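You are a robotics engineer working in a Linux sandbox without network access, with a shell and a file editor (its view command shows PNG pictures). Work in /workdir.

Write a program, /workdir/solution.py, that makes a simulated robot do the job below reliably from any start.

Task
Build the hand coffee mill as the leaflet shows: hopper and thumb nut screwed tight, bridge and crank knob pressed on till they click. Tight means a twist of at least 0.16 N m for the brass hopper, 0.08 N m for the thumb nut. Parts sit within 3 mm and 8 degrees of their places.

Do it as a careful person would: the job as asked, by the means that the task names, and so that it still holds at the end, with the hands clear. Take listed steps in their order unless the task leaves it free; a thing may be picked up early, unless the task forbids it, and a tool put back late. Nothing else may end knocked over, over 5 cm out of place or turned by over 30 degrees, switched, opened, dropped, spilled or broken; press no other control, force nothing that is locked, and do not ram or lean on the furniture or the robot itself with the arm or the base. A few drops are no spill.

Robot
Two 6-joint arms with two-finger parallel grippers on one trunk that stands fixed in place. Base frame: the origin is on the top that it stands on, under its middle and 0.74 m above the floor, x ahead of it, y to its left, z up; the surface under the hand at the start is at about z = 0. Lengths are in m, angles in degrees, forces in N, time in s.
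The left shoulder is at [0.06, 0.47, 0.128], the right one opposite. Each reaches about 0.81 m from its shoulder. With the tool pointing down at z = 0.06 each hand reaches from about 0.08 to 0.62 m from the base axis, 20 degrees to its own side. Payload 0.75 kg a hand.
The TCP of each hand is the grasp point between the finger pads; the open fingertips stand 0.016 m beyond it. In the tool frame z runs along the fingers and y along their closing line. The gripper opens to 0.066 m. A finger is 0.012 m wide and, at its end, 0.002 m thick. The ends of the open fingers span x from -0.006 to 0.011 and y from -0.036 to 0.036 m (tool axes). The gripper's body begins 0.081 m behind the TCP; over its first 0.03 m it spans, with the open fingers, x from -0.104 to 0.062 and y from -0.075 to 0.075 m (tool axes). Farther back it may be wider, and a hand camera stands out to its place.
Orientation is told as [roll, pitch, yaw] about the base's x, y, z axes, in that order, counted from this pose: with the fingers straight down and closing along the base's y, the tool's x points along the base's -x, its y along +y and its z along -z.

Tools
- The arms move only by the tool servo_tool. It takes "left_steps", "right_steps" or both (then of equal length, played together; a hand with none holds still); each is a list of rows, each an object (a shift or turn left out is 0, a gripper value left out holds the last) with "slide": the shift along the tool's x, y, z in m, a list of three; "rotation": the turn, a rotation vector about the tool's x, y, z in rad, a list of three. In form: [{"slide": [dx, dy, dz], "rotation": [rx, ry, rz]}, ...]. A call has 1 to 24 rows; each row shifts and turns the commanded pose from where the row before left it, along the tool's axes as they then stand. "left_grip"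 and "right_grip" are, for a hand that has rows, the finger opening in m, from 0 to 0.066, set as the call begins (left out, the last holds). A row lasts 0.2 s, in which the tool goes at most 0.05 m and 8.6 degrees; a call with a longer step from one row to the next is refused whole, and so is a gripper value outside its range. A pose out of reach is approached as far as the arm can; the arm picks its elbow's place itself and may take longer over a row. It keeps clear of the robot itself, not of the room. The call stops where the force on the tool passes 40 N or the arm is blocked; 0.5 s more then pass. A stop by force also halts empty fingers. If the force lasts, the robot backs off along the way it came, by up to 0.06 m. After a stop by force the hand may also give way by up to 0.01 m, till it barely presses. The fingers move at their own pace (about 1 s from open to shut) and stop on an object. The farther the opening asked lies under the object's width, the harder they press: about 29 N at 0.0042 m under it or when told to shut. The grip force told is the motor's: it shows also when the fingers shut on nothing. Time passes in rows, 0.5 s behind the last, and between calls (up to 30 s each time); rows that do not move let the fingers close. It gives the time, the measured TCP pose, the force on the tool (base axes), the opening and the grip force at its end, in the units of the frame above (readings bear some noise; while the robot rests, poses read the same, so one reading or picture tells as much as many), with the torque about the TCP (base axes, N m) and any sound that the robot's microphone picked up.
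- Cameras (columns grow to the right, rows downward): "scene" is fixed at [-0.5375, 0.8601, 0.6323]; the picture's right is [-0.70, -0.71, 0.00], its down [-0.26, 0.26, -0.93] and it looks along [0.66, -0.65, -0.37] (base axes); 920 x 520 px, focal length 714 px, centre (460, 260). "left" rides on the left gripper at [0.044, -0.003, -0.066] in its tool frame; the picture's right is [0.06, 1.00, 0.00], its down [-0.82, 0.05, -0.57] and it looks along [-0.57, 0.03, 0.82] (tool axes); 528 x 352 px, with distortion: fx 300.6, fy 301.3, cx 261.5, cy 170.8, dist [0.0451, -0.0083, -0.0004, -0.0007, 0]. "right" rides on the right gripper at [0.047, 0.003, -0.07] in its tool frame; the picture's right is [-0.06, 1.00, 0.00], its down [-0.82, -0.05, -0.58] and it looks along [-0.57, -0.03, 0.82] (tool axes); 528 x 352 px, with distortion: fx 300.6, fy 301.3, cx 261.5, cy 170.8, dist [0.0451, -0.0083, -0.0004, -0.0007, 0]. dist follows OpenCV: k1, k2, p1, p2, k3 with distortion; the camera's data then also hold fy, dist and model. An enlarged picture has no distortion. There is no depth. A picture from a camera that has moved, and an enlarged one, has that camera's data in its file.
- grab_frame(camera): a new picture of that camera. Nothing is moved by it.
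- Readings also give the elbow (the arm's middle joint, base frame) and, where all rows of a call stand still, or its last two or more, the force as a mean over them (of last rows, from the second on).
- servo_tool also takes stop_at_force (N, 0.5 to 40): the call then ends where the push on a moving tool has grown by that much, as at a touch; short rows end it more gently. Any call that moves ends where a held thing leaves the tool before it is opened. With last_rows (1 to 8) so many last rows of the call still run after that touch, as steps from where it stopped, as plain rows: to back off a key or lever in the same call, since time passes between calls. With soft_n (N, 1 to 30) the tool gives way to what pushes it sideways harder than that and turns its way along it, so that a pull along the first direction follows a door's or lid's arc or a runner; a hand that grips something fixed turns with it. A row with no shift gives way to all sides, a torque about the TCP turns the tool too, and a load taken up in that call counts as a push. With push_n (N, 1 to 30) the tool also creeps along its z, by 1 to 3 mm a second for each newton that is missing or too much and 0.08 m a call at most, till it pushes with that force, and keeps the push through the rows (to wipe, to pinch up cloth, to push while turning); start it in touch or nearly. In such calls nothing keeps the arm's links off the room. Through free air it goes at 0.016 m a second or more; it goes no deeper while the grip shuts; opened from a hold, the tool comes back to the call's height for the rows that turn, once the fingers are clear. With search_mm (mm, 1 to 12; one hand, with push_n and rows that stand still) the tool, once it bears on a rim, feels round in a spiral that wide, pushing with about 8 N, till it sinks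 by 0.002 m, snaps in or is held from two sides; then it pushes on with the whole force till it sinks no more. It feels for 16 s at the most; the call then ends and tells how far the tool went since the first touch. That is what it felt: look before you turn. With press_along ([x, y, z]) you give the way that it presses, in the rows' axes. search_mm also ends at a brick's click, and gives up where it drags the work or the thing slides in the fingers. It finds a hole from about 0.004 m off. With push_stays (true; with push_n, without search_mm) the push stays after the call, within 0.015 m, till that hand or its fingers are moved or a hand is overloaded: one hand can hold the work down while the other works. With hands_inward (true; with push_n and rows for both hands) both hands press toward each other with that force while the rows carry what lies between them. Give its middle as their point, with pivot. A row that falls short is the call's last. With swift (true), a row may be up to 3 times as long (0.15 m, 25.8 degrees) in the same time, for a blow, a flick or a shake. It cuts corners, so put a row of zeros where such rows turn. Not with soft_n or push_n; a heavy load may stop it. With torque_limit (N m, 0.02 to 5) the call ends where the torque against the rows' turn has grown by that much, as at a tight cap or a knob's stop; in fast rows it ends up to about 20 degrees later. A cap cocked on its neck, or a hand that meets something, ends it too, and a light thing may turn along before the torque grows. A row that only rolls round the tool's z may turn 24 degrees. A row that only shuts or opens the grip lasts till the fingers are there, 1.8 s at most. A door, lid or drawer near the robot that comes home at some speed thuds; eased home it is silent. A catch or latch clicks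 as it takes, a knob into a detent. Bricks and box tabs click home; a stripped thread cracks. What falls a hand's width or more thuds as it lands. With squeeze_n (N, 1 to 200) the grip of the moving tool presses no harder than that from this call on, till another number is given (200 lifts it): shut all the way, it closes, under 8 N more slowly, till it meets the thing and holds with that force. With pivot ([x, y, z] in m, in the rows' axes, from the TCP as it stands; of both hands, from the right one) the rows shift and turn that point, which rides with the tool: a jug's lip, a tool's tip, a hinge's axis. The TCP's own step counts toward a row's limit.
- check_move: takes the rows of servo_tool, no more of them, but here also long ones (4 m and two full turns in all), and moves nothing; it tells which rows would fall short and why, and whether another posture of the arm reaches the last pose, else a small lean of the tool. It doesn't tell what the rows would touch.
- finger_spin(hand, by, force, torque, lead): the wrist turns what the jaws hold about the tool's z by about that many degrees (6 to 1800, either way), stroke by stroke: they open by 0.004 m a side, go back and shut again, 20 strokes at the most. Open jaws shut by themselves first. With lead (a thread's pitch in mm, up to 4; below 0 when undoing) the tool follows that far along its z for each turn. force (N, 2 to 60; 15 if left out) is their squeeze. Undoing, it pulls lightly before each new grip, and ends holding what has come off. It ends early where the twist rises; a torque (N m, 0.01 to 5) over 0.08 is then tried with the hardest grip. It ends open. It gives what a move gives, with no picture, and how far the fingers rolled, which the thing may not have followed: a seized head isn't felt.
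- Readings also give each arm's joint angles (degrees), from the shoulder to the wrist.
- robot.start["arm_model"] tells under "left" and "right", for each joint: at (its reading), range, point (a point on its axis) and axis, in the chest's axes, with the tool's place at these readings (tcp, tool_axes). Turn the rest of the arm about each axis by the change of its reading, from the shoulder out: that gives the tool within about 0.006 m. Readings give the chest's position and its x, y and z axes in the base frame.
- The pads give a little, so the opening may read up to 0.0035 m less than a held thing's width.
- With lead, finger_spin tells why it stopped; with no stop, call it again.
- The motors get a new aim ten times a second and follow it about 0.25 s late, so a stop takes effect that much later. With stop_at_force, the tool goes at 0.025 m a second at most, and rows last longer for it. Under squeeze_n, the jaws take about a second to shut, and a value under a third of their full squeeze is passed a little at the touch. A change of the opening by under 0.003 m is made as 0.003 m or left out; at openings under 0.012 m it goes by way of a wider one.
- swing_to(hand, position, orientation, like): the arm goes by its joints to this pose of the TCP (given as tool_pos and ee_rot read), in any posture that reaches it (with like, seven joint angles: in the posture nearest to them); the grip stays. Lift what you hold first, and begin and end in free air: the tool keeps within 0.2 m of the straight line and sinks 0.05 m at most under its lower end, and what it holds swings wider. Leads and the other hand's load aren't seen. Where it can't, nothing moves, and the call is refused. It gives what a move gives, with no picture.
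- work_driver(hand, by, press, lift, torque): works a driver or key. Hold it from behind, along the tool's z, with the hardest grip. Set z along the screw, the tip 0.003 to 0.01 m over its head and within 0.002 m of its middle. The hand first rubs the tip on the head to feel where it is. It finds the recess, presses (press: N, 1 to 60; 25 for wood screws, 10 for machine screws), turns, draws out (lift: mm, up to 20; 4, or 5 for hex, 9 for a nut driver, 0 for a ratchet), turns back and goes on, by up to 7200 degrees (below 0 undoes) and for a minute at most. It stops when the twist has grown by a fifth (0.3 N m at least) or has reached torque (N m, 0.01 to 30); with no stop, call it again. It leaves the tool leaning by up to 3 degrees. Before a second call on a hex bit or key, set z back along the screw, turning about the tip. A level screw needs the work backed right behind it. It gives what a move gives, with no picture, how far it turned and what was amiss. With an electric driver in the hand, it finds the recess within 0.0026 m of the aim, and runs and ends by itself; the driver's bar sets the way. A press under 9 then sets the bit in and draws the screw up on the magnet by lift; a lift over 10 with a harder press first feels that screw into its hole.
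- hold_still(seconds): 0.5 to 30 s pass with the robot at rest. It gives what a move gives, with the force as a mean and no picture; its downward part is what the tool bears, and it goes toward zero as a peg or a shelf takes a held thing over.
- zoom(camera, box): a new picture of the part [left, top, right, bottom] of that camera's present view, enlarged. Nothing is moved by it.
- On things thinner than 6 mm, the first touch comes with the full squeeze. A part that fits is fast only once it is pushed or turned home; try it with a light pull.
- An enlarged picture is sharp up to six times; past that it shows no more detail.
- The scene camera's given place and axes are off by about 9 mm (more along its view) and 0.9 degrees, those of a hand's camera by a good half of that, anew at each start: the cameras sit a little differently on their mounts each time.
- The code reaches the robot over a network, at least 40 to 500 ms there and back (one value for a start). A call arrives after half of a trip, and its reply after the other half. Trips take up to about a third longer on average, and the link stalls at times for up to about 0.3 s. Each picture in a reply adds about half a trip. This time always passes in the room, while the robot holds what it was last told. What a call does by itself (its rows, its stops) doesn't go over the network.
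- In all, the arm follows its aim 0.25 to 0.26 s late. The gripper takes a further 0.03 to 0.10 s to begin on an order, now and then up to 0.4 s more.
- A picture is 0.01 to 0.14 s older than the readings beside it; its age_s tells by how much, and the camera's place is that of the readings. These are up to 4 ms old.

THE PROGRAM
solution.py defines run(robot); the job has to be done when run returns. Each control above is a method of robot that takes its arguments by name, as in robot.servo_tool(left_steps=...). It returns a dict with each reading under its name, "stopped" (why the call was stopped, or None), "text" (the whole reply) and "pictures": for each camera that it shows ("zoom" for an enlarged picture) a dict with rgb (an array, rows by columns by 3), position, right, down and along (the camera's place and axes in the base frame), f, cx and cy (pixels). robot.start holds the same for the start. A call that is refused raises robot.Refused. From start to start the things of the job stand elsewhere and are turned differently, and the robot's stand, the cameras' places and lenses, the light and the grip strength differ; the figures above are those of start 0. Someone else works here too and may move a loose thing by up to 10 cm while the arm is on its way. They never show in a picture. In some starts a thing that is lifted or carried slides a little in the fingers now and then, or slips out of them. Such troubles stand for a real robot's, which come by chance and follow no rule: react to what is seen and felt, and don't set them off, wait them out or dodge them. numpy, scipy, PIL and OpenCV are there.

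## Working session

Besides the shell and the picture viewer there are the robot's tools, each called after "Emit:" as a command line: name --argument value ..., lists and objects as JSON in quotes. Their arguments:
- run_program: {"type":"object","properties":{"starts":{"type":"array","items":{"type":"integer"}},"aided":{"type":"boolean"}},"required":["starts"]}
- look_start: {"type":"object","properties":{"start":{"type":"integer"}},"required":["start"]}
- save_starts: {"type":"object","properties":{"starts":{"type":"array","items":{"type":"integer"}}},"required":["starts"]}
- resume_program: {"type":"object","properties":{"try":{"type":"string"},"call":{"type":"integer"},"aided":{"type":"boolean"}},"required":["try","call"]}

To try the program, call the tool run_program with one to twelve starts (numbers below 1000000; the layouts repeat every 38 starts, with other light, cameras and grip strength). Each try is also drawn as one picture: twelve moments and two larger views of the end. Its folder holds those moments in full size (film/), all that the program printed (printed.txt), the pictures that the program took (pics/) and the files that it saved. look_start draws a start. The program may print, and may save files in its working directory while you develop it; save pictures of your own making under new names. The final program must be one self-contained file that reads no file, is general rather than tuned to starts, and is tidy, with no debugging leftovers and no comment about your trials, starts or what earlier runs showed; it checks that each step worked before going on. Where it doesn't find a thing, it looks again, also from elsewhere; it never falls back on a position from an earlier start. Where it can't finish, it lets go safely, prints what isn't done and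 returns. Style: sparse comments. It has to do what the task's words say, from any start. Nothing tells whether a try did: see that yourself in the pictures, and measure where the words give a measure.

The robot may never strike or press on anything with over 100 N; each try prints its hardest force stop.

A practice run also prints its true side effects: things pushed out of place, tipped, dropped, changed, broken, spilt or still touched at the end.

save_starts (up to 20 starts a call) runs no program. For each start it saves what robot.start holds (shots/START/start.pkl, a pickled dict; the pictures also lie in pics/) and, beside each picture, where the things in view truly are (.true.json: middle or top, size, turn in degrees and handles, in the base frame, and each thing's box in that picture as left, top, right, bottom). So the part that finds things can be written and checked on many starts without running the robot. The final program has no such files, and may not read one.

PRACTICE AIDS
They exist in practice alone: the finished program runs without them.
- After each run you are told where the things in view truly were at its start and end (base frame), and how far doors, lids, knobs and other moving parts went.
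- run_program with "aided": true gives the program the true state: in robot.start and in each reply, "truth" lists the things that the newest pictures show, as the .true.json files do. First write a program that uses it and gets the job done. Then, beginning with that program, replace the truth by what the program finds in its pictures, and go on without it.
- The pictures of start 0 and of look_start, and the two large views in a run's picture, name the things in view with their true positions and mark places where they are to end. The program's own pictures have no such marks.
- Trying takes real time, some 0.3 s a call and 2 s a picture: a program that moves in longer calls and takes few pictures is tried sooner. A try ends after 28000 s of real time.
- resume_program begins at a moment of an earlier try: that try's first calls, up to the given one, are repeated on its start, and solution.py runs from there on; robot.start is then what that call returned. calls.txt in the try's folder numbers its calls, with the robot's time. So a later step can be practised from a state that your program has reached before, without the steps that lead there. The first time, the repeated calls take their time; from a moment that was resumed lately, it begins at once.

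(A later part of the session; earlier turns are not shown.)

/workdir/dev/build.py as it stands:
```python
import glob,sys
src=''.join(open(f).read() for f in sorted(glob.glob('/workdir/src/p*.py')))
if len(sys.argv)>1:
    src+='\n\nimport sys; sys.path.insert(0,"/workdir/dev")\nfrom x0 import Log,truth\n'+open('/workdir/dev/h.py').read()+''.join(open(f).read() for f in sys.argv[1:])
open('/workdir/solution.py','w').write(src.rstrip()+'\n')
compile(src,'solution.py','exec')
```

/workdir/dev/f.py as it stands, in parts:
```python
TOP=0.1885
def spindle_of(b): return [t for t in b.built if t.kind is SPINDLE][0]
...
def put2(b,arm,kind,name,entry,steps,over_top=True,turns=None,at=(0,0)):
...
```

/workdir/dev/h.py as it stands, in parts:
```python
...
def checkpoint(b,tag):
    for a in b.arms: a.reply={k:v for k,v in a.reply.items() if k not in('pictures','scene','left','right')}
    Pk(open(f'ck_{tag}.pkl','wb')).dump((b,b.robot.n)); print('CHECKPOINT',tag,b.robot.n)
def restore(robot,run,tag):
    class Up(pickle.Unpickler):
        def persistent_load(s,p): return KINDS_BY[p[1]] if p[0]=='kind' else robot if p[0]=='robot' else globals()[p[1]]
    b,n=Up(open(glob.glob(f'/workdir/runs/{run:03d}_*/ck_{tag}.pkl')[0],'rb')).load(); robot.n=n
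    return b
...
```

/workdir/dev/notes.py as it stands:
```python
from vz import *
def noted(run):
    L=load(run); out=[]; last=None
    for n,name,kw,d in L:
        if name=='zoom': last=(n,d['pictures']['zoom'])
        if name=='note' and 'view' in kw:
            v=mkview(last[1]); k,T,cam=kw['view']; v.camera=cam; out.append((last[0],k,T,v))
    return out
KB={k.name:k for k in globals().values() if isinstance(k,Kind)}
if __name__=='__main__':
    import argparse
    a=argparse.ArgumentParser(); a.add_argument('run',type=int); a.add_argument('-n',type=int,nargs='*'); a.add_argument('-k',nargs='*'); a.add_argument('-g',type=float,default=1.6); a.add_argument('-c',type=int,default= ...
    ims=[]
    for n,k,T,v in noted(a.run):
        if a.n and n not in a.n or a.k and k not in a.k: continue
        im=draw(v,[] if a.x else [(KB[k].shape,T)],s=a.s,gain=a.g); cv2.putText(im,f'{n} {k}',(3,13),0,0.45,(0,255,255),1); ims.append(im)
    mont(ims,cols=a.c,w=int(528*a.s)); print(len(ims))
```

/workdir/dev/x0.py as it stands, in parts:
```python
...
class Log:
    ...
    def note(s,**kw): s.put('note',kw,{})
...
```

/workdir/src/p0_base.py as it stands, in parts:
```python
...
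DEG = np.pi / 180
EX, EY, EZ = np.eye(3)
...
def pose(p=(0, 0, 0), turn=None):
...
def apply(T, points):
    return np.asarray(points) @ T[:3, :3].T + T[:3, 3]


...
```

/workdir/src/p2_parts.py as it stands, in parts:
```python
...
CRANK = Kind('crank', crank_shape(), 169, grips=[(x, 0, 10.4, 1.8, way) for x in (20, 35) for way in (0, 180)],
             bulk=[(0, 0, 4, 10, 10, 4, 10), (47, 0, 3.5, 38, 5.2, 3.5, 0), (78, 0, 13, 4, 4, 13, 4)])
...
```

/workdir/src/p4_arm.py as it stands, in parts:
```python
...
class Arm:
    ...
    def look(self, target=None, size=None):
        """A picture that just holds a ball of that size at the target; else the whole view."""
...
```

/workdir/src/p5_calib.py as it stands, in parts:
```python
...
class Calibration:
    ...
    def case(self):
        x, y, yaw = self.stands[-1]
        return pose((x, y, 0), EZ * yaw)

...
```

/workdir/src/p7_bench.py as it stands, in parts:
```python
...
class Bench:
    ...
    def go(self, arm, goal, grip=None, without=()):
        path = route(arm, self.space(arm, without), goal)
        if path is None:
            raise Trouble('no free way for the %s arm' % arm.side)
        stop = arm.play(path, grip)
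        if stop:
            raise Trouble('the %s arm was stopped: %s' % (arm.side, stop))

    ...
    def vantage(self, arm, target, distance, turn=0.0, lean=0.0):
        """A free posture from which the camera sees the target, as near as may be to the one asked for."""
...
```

Emit:
resume_program --try "025_start14" --call 424 --aided true

```text
start 14: the program ran to its end; ended at 898 s after 211 calls; force stops 0; side effects: none; picture: runs/026_start14/film.png
truly, at the start (base frame, m): mill case middle [0.332, -0.009, 0.045], turned 43.0 degrees; grounds drawer middle [0.245, 0.271, 0.029], turned -90.0 degrees; ball bearing middle [0.173, 0.213, 0.004], turned 102.0 degrees; ball bearing middle [0.225, 0.183, 0.013], turned -171.0 degrees; spindle middle [0.445, 0.348, 0.074], turned -90.0 degrees; cone burr middle [0.479, 0.391, 0.019], turned 158.0 degrees; ring burr middle [0.496, 0.234, 0.022], turned 116.0 degrees; hopper lid middle [0.27, -0.262, 0.015], turned 105.0 degrees; spacer middle [0.081, -0.3, 0.004], turned -41.0 degrees; crank middle [0.336, -0.197, 0.022], turned 2.0 degrees; brass hopper middle [0.403, 0.252, 0.04], turned -73.0 degrees; bearing bridge middle [0.159, -0.158, 0.007], turned 100.0 degrees; thumb nut middle [0.363, -0.305, 0.017], turned 18.0 degrees; crank knob middle [0.42, -0.382, 0.025], turned 144.0 degrees; crank board middle [0.371, -0.256, 0.008], turned -87.0 degrees; burr board middle [0.359, 0.263, 0.017], turned -90.0 degrees
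truly, at the end (base frame, m): mill case middle [0.201, 0.002, 0.045], turned 91.0 degrees; grounds drawer middle [0.217, 0.003, 0.034], turned 91.0 degrees; ball bearing middle [0.201, 0.003, 0.15], turned -180.0 degrees; spindle middle [0.201, 0.003, 0.124], turned -151.0 degrees; hopper lid middle [0.201, 0.002, 0.156], turned 131.0 degrees; spacer middle [0.201, 0.003, 0.165], turned -48.0 degrees; crank middle [0.336, -0.197, 0.022], turned 2.0 degrees; brass hopper middle [0.201, 0.002, 0.111], turned -143.0 degrees; thumb nut middle [0.363, -0.305, 0.017], turned 18.0 degrees; crank knob middle [0.42, -0.382, 0.025], turned 144.0 degrees; burr board middle [0.359, 0.263, 0.017], turned -90.0 degrees; crank board middle [0.371, -0.256, 0.008], turned -87.0 degrees
pper_lid 585
see spacer 0.91 70 [-3.16  0.9   0.84  0.18  0.03  0.02]
see spacer 0.87 69 [ 0.05 -0.38 -0.35  0.11 -0.03 -0.08]
at grip [-0.02 -0.32 -0.8 ]
held spacer 0.73 51 [ 0.28  0.11 -0.16  0.11 -0.    0.  ] gap 0.0167
   TRUE spacer [  82 -301   24] yaw -41 tilt 0 z 20..28
case 0.89 17 [-0.02 -0.2   0.13 -0.01 -0.    0.1 ]
held spacer 0.77 51 [ 0.03 -0.01 -0.02 -0.01  0.01  0.  ] gap 0.0167
spindle 0.66 57 [  0.26  -0.13 188.55]
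[  0.05  -1.94 195.47  -0.2    0.05  -0.15]
[ -0.98  -1.56 190.58  -0.25   0.18   0.03]
[ -0.55  -0.2  191.93   0.25   0.1    0.03]
CHECKPOINT spacer_over 607
to 0.183 [ -0.03   1.37 184.3    0.44   0.03   0.1 ]
    F [ 4.  11.3  5.5] tq [-0.1, 0.11, -0.01] gap 0.0167
   TRUE spindle [201   3 124] yaw -150 tilt 0 z 59..188 | spacer [202   4 187] yaw -48 tilt 0 z 183..191
to 0.174 [ -0.01  -1.06 172.71  -0.04  -0.1    0.04]
    F [-2.5 -8.8 -5.6] tq [0.11, 0.05, 0.09] gap 0.0167
   TRUE spindle [201   2 124] yaw -150 tilt 0 z 59..188 | spacer [202   2 177] yaw -48 tilt 0 z 173..181
to 0.167 [ -0.92  -0.96 165.06  -0.12   0.25   0.02]
    F [ 0.6  1.1 -0.4] tq [-0.01, 0.0, -0.01] gap 0.0167
   TRUE spindle [201   2 124] yaw -150 tilt 0 z 59..188 | spacer [201   2 169] yaw -48 tilt 0 z 165..173
to 0.161 [ -0.24  -0.42 161.32  -0.01  -0.01  -0.  ]
    F [-0.1 -1.  -0.1] tq [-0.06, 0.1, 0.07] gap 0.0167
   TRUE spindle [201   3 124] yaw -151 tilt 0 z 59..188 | spacer [202   3 165] yaw -48 tilt 0 z 161..169
held spacer 0.75 51 [ 0.01  0.02  0.   -0.04  0.16  0.  ] gap 0.0167
   open F [0.8 2.1 0.4] tq [-0.07, 0.09, 0.02] gap 0.0246
   TRUE spindle [201   3 124] yaw -151 tilt 0 z 59..188 | spacer [202   3 165] yaw -48 tilt 0 z 161..169
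press 5 [-1.46 -1.22  0.07 -0.43  0.26 -0.01]
    F [ -3.8 -11.   -3.2] tq [0.06, -0.1, -0.04] gap 0.0106
   TRUE spacer [201   3 165] yaw -48 tilt 0 z 161..169
press 12 [-1.37 -0.83  0.02  0.26  0.11 -0.02]
    F [-0.4 -1.7 12.4] tq [-0.12, 0.1, 0.05] gap 0.0106
   TRUE spacer [201   3 165] yaw -48 tilt 0 z 161..169
press 20 [-1.27 -0.82 -0.04  0.05  0.4  -0.01]
    F [-0.6 -1.9 20.3] tq [-0.15, -0.1, 0.05] gap 0.0106
   TRUE spacer [201   3 165] yaw -48 tilt 0 z 161..169
press 26 [-1.27 -0.72 -0.04  0.05  0.4  -0.01]
    F [ 0.7  5.2 28.7] tq [-0.34, 0.05, 0.08] gap 0.0106
   TRUE spacer [201   3 165] yaw -48 tilt 0 z 161..169
   TRUE mill case [201   2  45] yaw 91 tilt 0 z 0..90 | spindle [201   3 124] yaw -151 tilt 0 z 59..188 | spacer [201   3 165] yaw -48 tilt 0 z 161..169
CHECKPOINT spacer 635
```

```bash
cd /workdir && cat > dev/pr.sh <<'EOF'
#!/bin/bash
f=$(ls -d /workdir/runs/${R:-*}*/ | tail -1)printed.txt
python3 - "$f" <<'PY' | cut -c1-${W:-260}
import sys,re
out=[]
for l in open(sys.argv[1]):
    t=re.sub(r'\[ +','[',re.sub(' +',' ',l.rstrip()))
    t=re.sub(r' tq \[[^\]]*, ([^,\]]*)\]',r' tz \1',t)
    if l.startswith('   ') and out and not l.lstrip().startswith(('File','~')): out[-1]+=t
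    else: out.append(t)
print('\n'.join(out))
PY
EOF
dev/pr.sh | head -100
```

```text
see bridge 0.88 269 [-3.67 -0.02 0.07 0.12 -0.02 -0.03]
see bridge 0.87 270 [0.37 -0.23 0.24 -0.05 0.02 -0.08]
at grip [0.06 -0.1 0.16]
held bridge 0.89 256 [0.55 0.04 -0.07 0.2 0.01 0.01] gap 0.0585 TRUE bearing bridge [160 -160 26] yaw 100 tilt 0 z 18..33
case 0.8 14 [0.51 0.31 0.22 0.02 -0.01 -0.76]
held bridge 0.85 256 [0.01 0.02 -0.03 -0.01 0.01 0.01] gap 0.0585
spindle 0.55 4 [-1.54 0.51 188.49]
[1.83 0.34 189.79 -0.01 0.06 -0.04]
[-0.36 -0.24 189.37 0.08 0.03 0.05]
[-0.39 -0.61 188.3 -0.11 0.09 -0.05]
CHECKPOINT bearing_bridge_over 448
to 0.18 [-0.21 0.48 179.55 0.17 0.01 -0.1 ] F [3.7 11.4 2.6] tz 0.08 gap 0.0585 TRUE spindle [201 2 124] yaw -150 tilt 0 z 59..188 | bearing bridge [201 2 186] yaw 91 tilt 0 z 179..193
to 0.17 [0.45 0.28 169.05 0.05 -0.05 -0.14] F [4.9 14. 4.2] tz 0.1 gap 0.0585 TRUE spindle [201 2 124] yaw -150 tilt 0 z 59..188 | bearing bridge [202 2 176] yaw 91 tilt 0 z 169..183
to 0.16 [-1.1 -2.17 162.18 -0.08 0.2 0.13] F [-2.6 -10.9 -6.5] tz 0.01 gap 0.0585 TRUE spindle [200 1 124] yaw -150 tilt 1 z 59..189 | bearing bridge [200 -1 169] yaw 91 tilt 0 z 162..177
to 0.146 [-0.43 -1.12 148.28 -0.2 0.13 0.08] F [-1.5 -10.9 -5.2] tz 0.07 gap 0.0585 TRUE spindle [201 2 124] yaw -150 tilt 1 z 59..188 | bearing bridge [201 1 156] yaw 91 tilt 0 z 149..163
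to 0.138 [-0.21 0.01 139.83 0.18 0.02 0.04] F [-0.5 -1.9 -2.2] tz 0.05 gap 0.0585 TRUE spindle [201 2 124] yaw -150 tilt 0 z 59..188 | bearing bridge [201 2 147] yaw 91 tilt 0 z 140..154
to 0.133 [0. 0.54 137.31 0.38 -0.03 0.12] F [1.2 5.7 3. ] tz 0.06 gap 0.0585 TRUE spindle [201 2 124] yaw -150 tilt 0 z 59..188 | bearing bridge [201 3 145] yaw 91 tilt 0 z 137..152
held bridge 0.8 256 [0.05 0. 0.01 -0.03 0.39 0.02] gap 0.0585 open F [-0.4 0.6 -1.8] tz 0.01 gap 0.0659 TRUE spindle [201 2 124] yaw -150 tilt 0 z 59..188 | bearing bridge [201 2 145] yaw 91 tilt 0 z 138..152
press 5 [-0.51 -0.16 1.3 -0.29 0.07 -0.01] F [2.3 3.8 4.2] tz 0.04 gap 0.05 TRUE bearing bridge [201 3 145] yaw 91 tilt 0 z 138..152
press 12 [-0.93 -0.97 1.27 0.37 0.2 -0.13] F [2.6 7.5 14.1] tz -0.01 gap 0.05 TRUE bearing bridge [201 2 144] yaw 91 tilt 0 z 137..152
press 20 [-0.83 -0.87 0.18 0.15 0.16 0.07] F [1.7 5.3 19.6] tz 0.01 gap 0.05 heard: snap TRUE bearing bridge [201 2 143] yaw 91 tilt 0 z 136..151
press 26 [-0.83 -0.87 0.08 0.15 0.16 0.07] F [2.3 8.4 27.7] tz -0.01 gap 0.05 TRUE bearing bridge [201 2 143] yaw 91 tilt 0 z 136..151 TRUE mill case [201 2 45] yaw 91 tilt 0 z 0..90 | spindle [201 2 124] yaw -150 tilt 0 z 59..188 | bearing bridge [201 2 143] 
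CHECKPOINT bearing_bridge 480
see bearing 0.92 121 [-3.28 0.75 1.02 -0.05 -0.07 0. ]
see bearing 0.94 120 [-0.44 -0.44 -0.03 0. -0.05 0.03]
at grip [0.34 -1.03 -0.67]
held bearing 0.94 100 [-0.28 0.63 -0.01 0.05 0.06 0. ] gap 0.0204 TRUE
case 0.85 24 [-1.47 0.58 0.02 0.02 -0.02 0.05]
held bearing 0.94 100 [-0.04 0.04 0.08 -0.09 -0.02 0. ] gap 0.0204
spindle 0.67 66 [0.07 0.47 188.5 ]
[-0.14 -1.54 192.99 -0.04 -0.14 0.17]
[2.87 -0.26 191.27 -0.32 -0.24 0.29]
[0.78 0.9 193.01 0.11 0.03 0.27]
CHECKPOINT ball_bearing_over 508
to 0.183 [-1. 0.19 183.01 0.14 -0.06 -0.09] F [-1.7 6.1 -3.1] tz -0.03 gap 0.0204 TRUE ball bearing [199 4 187] yaw 172 tilt 0 z 183..191 | spindle [200 3 124] yaw -150 tilt 0 z 59..188
to 0.174 [0.54 -1.8 173.39 -0.31 -0.01 -0.05] F [2.3 -9.1 3.3] tz 0.03 gap 0.0204 TRUE ball bearing [200 2 177] yaw 172 tilt 0 z 173..181 | spindle [201 2 124] yaw -150 tilt 0 z 59..188
to 0.165 [0.3 -0.15 167.77 -0.42 -0.27 0.08] F [-0.6 5. -1.8] tz -0.07 gap 0.0204 TRUE ball bearing [200 3 172] yaw 172 tilt 1 z 167..176 | spindle [200 3 124] yaw -150 tilt 1 z 59..188
to 0.155 [-0.02 -0.76 162.85 -0.96 -0.26 0.11] F [-1.7 6. 1.8] tz 0.02 gap 0.0204 TRUE ball bearing [200 3 168] yaw 174 tilt 2 z 163..172 | spindle [200 3 124] yaw -150 tilt 0 z 59..188
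to 0.147 [0.42 -1.69 158.62 -1.33 -0.41 0.13] F [-1.6 4. 4.7] tz 0.01 gap 0.02 TRUE ball bearing [200 2 164] yaw -179 tilt 2 z 160..169 | spindle [201 2 124] yaw -150 tilt 0 z 59..188
held bearing 0.8 98 [-0.12 -0.13 -2.01 0.14 -1.14 0.01] gap 0.02 open F [-0.2 1.5 -1.8] tz 0.01 gap 0.028 TRUE ball bearing [200 2 164] yaw -179 tilt 2 z 160..169 | spindle [201 2 124] yaw -150 tilt 0 z 59..188
press 5 [-0.03 0.36 3.74 0. -0.04 0.23] F [0.5 1.8 8.9] tz -0.08 gap 0.013 TRUE ball bearing [201 1 154] yaw -179 tilt 0 z 150..158
press 12 [-0.23 0.85 2.76 0.15 0.13 -0.08] F [0.7 -2. 19.6] tz -0.05 gap 0.013 TRUE ball bearing [201 2 153] yaw -179 tilt 4 z 148..158
press 20 [-0.63 1.34 0.19 0.49 0.37 0.02] F [1. -3.9 26. ] tz 0.0 gap 0.013 TRUE ball bearing [201 2 150] yaw -179 tilt 0 z 146..154
press 26 [-0.64 1.54 0.26 -0.11 0.24 0.04] F [-1.8 10.4 26.2] tz 0.03 gap 0.0132 TRUE ball bearing [201 2 150] yaw -179 tilt 0 z 146..154 TRUE mill case [201 2 45] yaw 91 tilt 0 z 0..90 | ball bearing [201 2 150] yaw -179 tilt 0 z 146..154 | spindle [201 2 124
CHECKPOINT ball_bearing 538
see lid 0.89 147 [-4.22 0.01 -0.19 0.05 -0.11 -0.09]
see lid 0.81 140 [-0.31 -0.66 0.39 -0.01 -0.01 0.04]
at grip [-0.26 0.16 0.5 ]
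held lid 0.88 128 [0.92 -0.3 -0.29 -0.04 0.01 0. ] gap 0.0584 TRUE hopper lid [270 -264 33] yaw 105 tilt 0 z 28..39
case 0.92 9 [1.46 -0.69 0.01 -0. 0. -0.01]
held lid 0.86 128 [0.02 -0.02 0.03 0.19 0.12 -0. ] gap 0.0584
spindle 0.68 4 [-0.06 0.06 188.51]
[-1.29 -0.43 188.53 -0.01 -0.03 0.38]
[0.61 -0.16 184.12 0.15 0.12 -0.13]
[-0.03 -0.45 184.14 -0.11 0. -0.03]
CHECKPOINT hopper_lid_over 557
to 0.178 [0.08 -0.17 177.23 -0.15 -0.09 -0.06] F [0.8 1.1 -2.3] tz 0.04 gap 0.0584 TRUE spindle [201 2 124] yaw -150 tilt 0 z 59..188 | hopper lid [201 2 183] yaw 131 tilt 0 z 177..189
to 0.169 [0.24 0.54 168.43 -0.11 0.01 0. ] F [3.7 14.2 3.8] tz 0.04 gap 0.0584 TRUE spindle [201 3 124] yaw -150 tilt 0 z 59..188 | hopper lid [202 3 174] yaw 131 tilt 0 z 168..179
to 0.16 [-0.06 0.36 163.01 -0.02 -0.02 -0.02] F [3.2 11.7 7.6] tz 0.06 gap 0.0584 TRUE spindle [201 3 124] yaw -150 tilt 0 z 59..188 | hopper lid [202 3 169] yaw 131 tilt 0 z 163..174
to 0.149 [-0.08 -0.25 150.31 -0.02 -0.02 -0.08] F [-1.3 -0.9 -1.2] tz 0.03 gap 0.0584 TRUE spindle [201 3 124] yaw -150 tilt 0 z 59..188 | hopper lid [201 2 156] yaw 131 tilt 0 z 150..162
held lid 0.78 129 [-0.01 -0.02 0.04 -0.01 -0.13 0. ] gap 0.0584 open F [-0.5 -4.5 -2.3] tz 0.07 gap 0.0659 TRUE spindle [201 2 124] yaw -150 tilt 0 z 59..188 | hopper lid [201 2 156] yaw 131 tilt 0 z 150..161
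press 5 [-0.82 -1.59 0.29 -0.44 0.26 -0.01] F [2.1 5.5 3.8] tz 0.06 gap 0.0196 TRUE hopper lid [201 2 156] yaw 131 tilt 0 z 150..161
press 12 [-0.83 -1.7 0.25 0.03 0.08 -0.03] F [-2.2 -4.9 7.4] tz 0.07 gap 0.0196 TRUE hopper lid [201 2 156] yaw 131 tilt 0 z 150..161
press 20 [-0.82 -1.59 0.17 -0.16 0.16 -0.02] F [0.1 3.2 20.8] tz 0.07 gap 0.0196 TRUE hopper lid [201 2 156] yaw 131 tilt 0 z 150..161
press 26 [-0.83 -1.59 0.07 -0.12 0.25 -0.02] F [-0.7 -3.5 23.6] tz 0.06 gap 0.0196 TRUE hopper lid [201 2 156] yaw 131 tilt 0 z 150..161 TRUE mill case [201 2 45] yaw 91 tilt 0 z 0..90 | spindle [201 2 124] yaw -150 tilt 0 z 59..188 | hopper lid [201 2 156] ya
CHECKPOINT hopper_lid 585
see spacer 0.91 70 [-3.16 0.9 0.84 0.18 0.03 0.02]
see spacer 0.87 69 [0.05 -0.38 -0.35 0.11 -0.03 -0.08]
at grip [-0.02 -0.32 -0.8 ]
held spacer 0.73 51 [0.28 0.11 -0.16 0.11 -0. 0. ] gap 0.0167 TRUE spacer [82 -301 24] yaw -41 tilt 0 z 20..28
case 0.89 17 [-0.02 -0.2 0.13 -0.01 -0. 0.1 ]
held spacer 0.77 51 [0.03 -0.01 -0.02 -0.01 0.01 0. ] gap 0.0167
spindle 0.66 57 [0.26 -0.13 188.55]
[0.05 -1.94 195.47 -0.2 0.05 -0.15]
[-0.98 -1.56 190.58 -0.25 0.18 0.03]
[-0.55 -0.2 191.93 0.25 0.1 0.03]
CHECKPOINT spacer_over 607
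to 0.183 [-0.03 1.37 184.3 0.44 0.03 0.1 ] F [4. 11.3 5.5] tz -0.01 gap 0.0167 TRUE spindle [201 3 124] yaw -150 tilt 0 z 59..188 | spacer [202 4 187] yaw -48 tilt 0 z 183..191
to 0.174 [-0.01 -1.06 172.71 -0.04 -0.1 0.04] F [-2.5 -8.8 -5.6] tz 0.09 gap 0.0167 TRUE spindle [201 2 124] yaw -150 tilt 0 z 59..188 | spacer [202 2 177] yaw -48 tilt 0 z 173..181
to 0.167 [-0.92 -0.96 165.06 -0.12 0.25 0.02] F [0.6 1.1 -0.4] tz -0.01 gap 0.0167 TRUE spindle [201 2 124] yaw -150 tilt 0 z 59..188 | spacer [201 2 169] yaw -48 tilt 0 z 165..173
to 0.161 [-0.24 -0.42 161.32 -0.01 -0.01 -0. ] F [-0.1 -1. -0.1] tz 0.07 gap 0.0167 TRUE spindle [201 3 124] yaw -151 tilt 0 z 59..188 | spacer [202 3 165] yaw -48 tilt 0 z 161..169
held spacer 0.75 51 [0.01 0.02 0. -0.04 0.16 0. ] gap 0.0167 open F [0.8 2.1 0.4] tz 0.02 gap 0.0246 TRUE spindle [201 3 124] yaw -151 tilt 0 z 59..188 | spacer [202 3 165] yaw -48 tilt 0 z 161..169
press 5 [-1.46 -1.22 0.07 -0.43 0.26 -0.01] F [-3.8 -11. -3.2] tz -0.04 gap 0.0106 TRUE spacer [201 3 165] yaw -48 tilt 0 z 161..169
press 12 [-1.37 -0.83 0.02 0.26 0.11 -0.02] F [-0.4 -1.7 12.4] tz 0.05 gap 0.0106 TRUE spacer [201 3 165] yaw -48 tilt 0 z 161..169
press 20 [-1.27 -0.82 -0.04 0.05 0.4 -0.01] F [-0.6 -1.9 20.3] tz 0.05 gap 0.0106 TRUE spacer [201 3 165] yaw -48 tilt 0 z 161..169
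press 26 [-1.27 -0.72 -0.04 0.05 0.4 -0.01] F [0.7 5.2 28.7] tz 0.08 gap 0.0106 TRUE spacer [201 3 165] yaw -48 tilt 0 z 161..169 TRUE mill case [201 2 45] yaw 91 tilt 0 z 0..90 | spindle [201 3 124] yaw -151 tilt 0 z 59..188 | spacer [201 3 165] yaw -48 tilt 
CHECKPOINT spacer 635
```

```bash
cd /workdir
cat > dev/t6.py <<'EOF'
def run(robot):
    robot=Log(robot); b=restore(robot,26,'spacer'); arm=b.right
    top=apply(b.case.T,(0,0,0.174))
    for turn,lean,d in ((0,30,0.12),(40,30,0.12),(-40,30,0.12),(0,5,0.12),(0,45,0.12)):
        b.go(arm,b.vantage(arm,top,d,turn*DEG,lean*DEG)); v=arm.look(top,0.03); robot.note(view=('spindle',b.case.T@pose((0,0,0.0595),EZ*(-151-91)*DEG),v.camera))
    spindle_of(b).T=pose((0,0,0.0595),EZ*(-151-91)*DEG)
    P,rel=put2(b,arm,CRANK,'crank',TOP,(0.183,0.176,0.169),turns=[-2*DEG])
    checkpoint(b,'crank_on')
EOF
python3 dev/build.py dev/e.py dev/f.py dev/t6.py
```

```text
(no output)
```

Emit:
resume_program --try "026_start14" --call 635 --aided true

```text
start 14: the program ran to its end; ended at 965 s after 43 calls; force stops 0; side effects: mill crank is still touched; picture: runs/027_start14/film.png
truly, at the start (base frame, m): mill case middle [0.332, -0.009, 0.045], turned 43.0 degrees; grounds drawer middle [0.245, 0.271, 0.029], turned -90.0 degrees; ball bearing middle [0.173, 0.213, 0.004], turned 102.0 degrees; ball bearing middle [0.225, 0.183, 0.013], turned -171.0 degrees; spindle middle [0.445, 0.348, 0.074], turned -90.0 degrees; cone burr middle [0.479, 0.391, 0.019], turned 158.0 degrees; ring burr middle [0.496, 0.234, 0.022], turned 116.0 degrees; hopper lid middle [0.27, -0.262, 0.015], turned 105.0 degrees; spacer middle [0.081, -0.3, 0.004], turned -41.0 degrees; crank middle [0.336,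 -0.197, 0.022], turned 2.0 degrees; brass hopper middle [0.403, 0.252, 0.04], turned -73.0 degrees; bearing bridge middle [0.159, -0.158, 0.007], turned 100.0 degrees; thumb nut middle [0.363, -0.305, 0.017], turned 18.0 degrees; crank knob middle [0.42, -0.382, 0.025], turned 144.0 degrees; crank board middle [0.371, -0.256, 0.008], turned -87.0 degrees; burr board middle [0.359, 0.263, 0.017], turned -90.0 degrees
truly, at the end (base frame, m): mill case middle [0.201, 0.002, 0.045], turned 91.0 degrees; grounds drawer middle [0.217, 0.003, 0.034], turned 91.0 degrees; spindle middle [0.201, 0.002, 0.124], turned -150.0 degrees; cone burr middle [0.201, 0.003, 0.096], turned 93.0 degrees; ring burr middle [0.201, 0.002, 0.093], turned 71.0 degrees; hopper lid middle [0.201, 0.002, 0.156], turned 131.0 degrees; crank middle [0.201, 0.04, 0.184], turned 89.0 degrees; brass hopper middle [0.201, 0.002, 0.111], turned -143.0 degrees; bearing bridge middle [0.201, 0.002, 0.143], turned 91.0 degrees; thumb nut middle [0.363, -0.305, 0.017], turned 18.0 degrees; crank knob middle [0.42, -0.382, 0.025], turned 144.0 degrees; burr board middle [0.359, 0.263, 0.017], turned -90.0 degrees; crank board middle [0.371, -0.256, 0.008], turned -87.0 degrees
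see crank 0.73 172 [-5.4  -0.32  0.65 -0.25  0.16 -0.43]
see crank 0.69 127 [-0.35 -0.31  0.32 -0.01  0.06  0.1 ]
at grip [-0.25  0.47 -0.11]
held crank 0.71 150 [ 0.89 -0.57 -0.35  0.31  0.25  0.03] gap 0.0108
   TRUE crank [ 336 -197   41] yaw 2 tilt 0 z 28..54
case 0.94 21 [ 0.36  0.36  0.02 -0.   -0.01 -0.14]
held crank 0.76 150 [-0.01  0.05  0.07 -0.29 -0.06 -0.01] gap 0.0108
spindle 0.41 4 [ -1.68   0.81 188.49]
[  0.68   2.51 192.82   0.09   0.06  -0.07]
[ -0.5    0.79 192.57   0.39   0.15  -0.09]
[  0.26   1.33 188.45   0.19   0.07  -0.01]
CHECKPOINT crank_over 671
to 0.183 [  0.58   1.24 183.29   0.49  -0.14   0.05]
    F [ 3.9 16.3  6.6] tq [-0.08, 0.11, -0.01] gap 0.0108
   TRUE spindle [201   3 124] yaw -151 tilt 0 z 59..188 | crank [202  41 197] yaw 89 tilt 1 z 183..210
to 0.176 [  0.02  -0.07 178.07   0.08  -0.02  -0.36]
    F [-2.3 -8.8 -4.9] tq [0.09, -0.08, 0.03] gap 0.0108
   TRUE spindle [201   2 124] yaw -151 tilt 0 z 59..188 | crank [202  40 191] yaw 89 tilt 0 z 178..205
to 0.169 [ -0.33  -0.27 170.52   0.18  -0.02  -0.3 ]
    F [-1.6 -6.9 -6.2] tq [0.13, -0.06, -0.03] gap 0.0108
   TRUE spindle [201   2 124] yaw -150 tilt 1 z 59..188 | crank [201  40 184] yaw 89 tilt 1 z 171..198
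held crank 0.7 150 [ 0.01  0.02 -0.02 -0.16  0.04  0.02] gap 0.0108
CHECKPOINT crank_on 678
```

```bash
cd /workdir && dev/pr.sh | head -30; cd dev; python3 notes.py 27 -g 1.3 -c 4
```

```text
see crank 0.73 172 [-5.4 -0.32 0.65 -0.25 0.16 -0.43]
see crank 0.69 127 [-0.35 -0.31 0.32 -0.01 0.06 0.1 ]
at grip [-0.25 0.47 -0.11]
held crank 0.71 150 [0.89 -0.57 -0.35 0.31 0.25 0.03] gap 0.0108 TRUE crank [336 -197 41] yaw 2 tilt 0 z 28..54
case 0.94 21 [0.36 0.36 0.02 -0. -0.01 -0.14]
held crank 0.76 150 [-0.01 0.05 0.07 -0.29 -0.06 -0.01] gap 0.0108
spindle 0.41 4 [-1.68 0.81 188.49]
[0.68 2.51 192.82 0.09 0.06 -0.07]
[-0.5 0.79 192.57 0.39 0.15 -0.09]
[0.26 1.33 188.45 0.19 0.07 -0.01]
CHECKPOINT crank_over 671
to 0.183 [0.58 1.24 183.29 0.49 -0.14 0.05] F [3.9 16.3 6.6] tz -0.01 gap 0.0108 TRUE spindle [201 3 124] yaw -151 tilt 0 z 59..188 | crank [202 41 197] yaw 89 tilt 1 z 183..210
to 0.176 [0.02 -0.07 178.07 0.08 -0.02 -0.36] F [-2.3 -8.8 -4.9] tz 0.03 gap 0.0108 TRUE spindle [201 2 124] yaw -151 tilt 0 z 59..188 | crank [202 40 191] yaw 89 tilt 0 z 178..205
to 0.169 [-0.33 -0.27 170.52 0.18 -0.02 -0.3 ] F [-1.6 -6.9 -6.2] tz -0.03 gap 0.0108 TRUE spindle [201 2 124] yaw -150 tilt 1 z 59..188 | crank [201 40 184] yaw 89 tilt 1 z 171..198
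held crank 0.7 150 [0.01 0.02 -0.02 -0.16 0.04 0.02] gap 0.0108
CHECKPOINT crank_on 678
12
```

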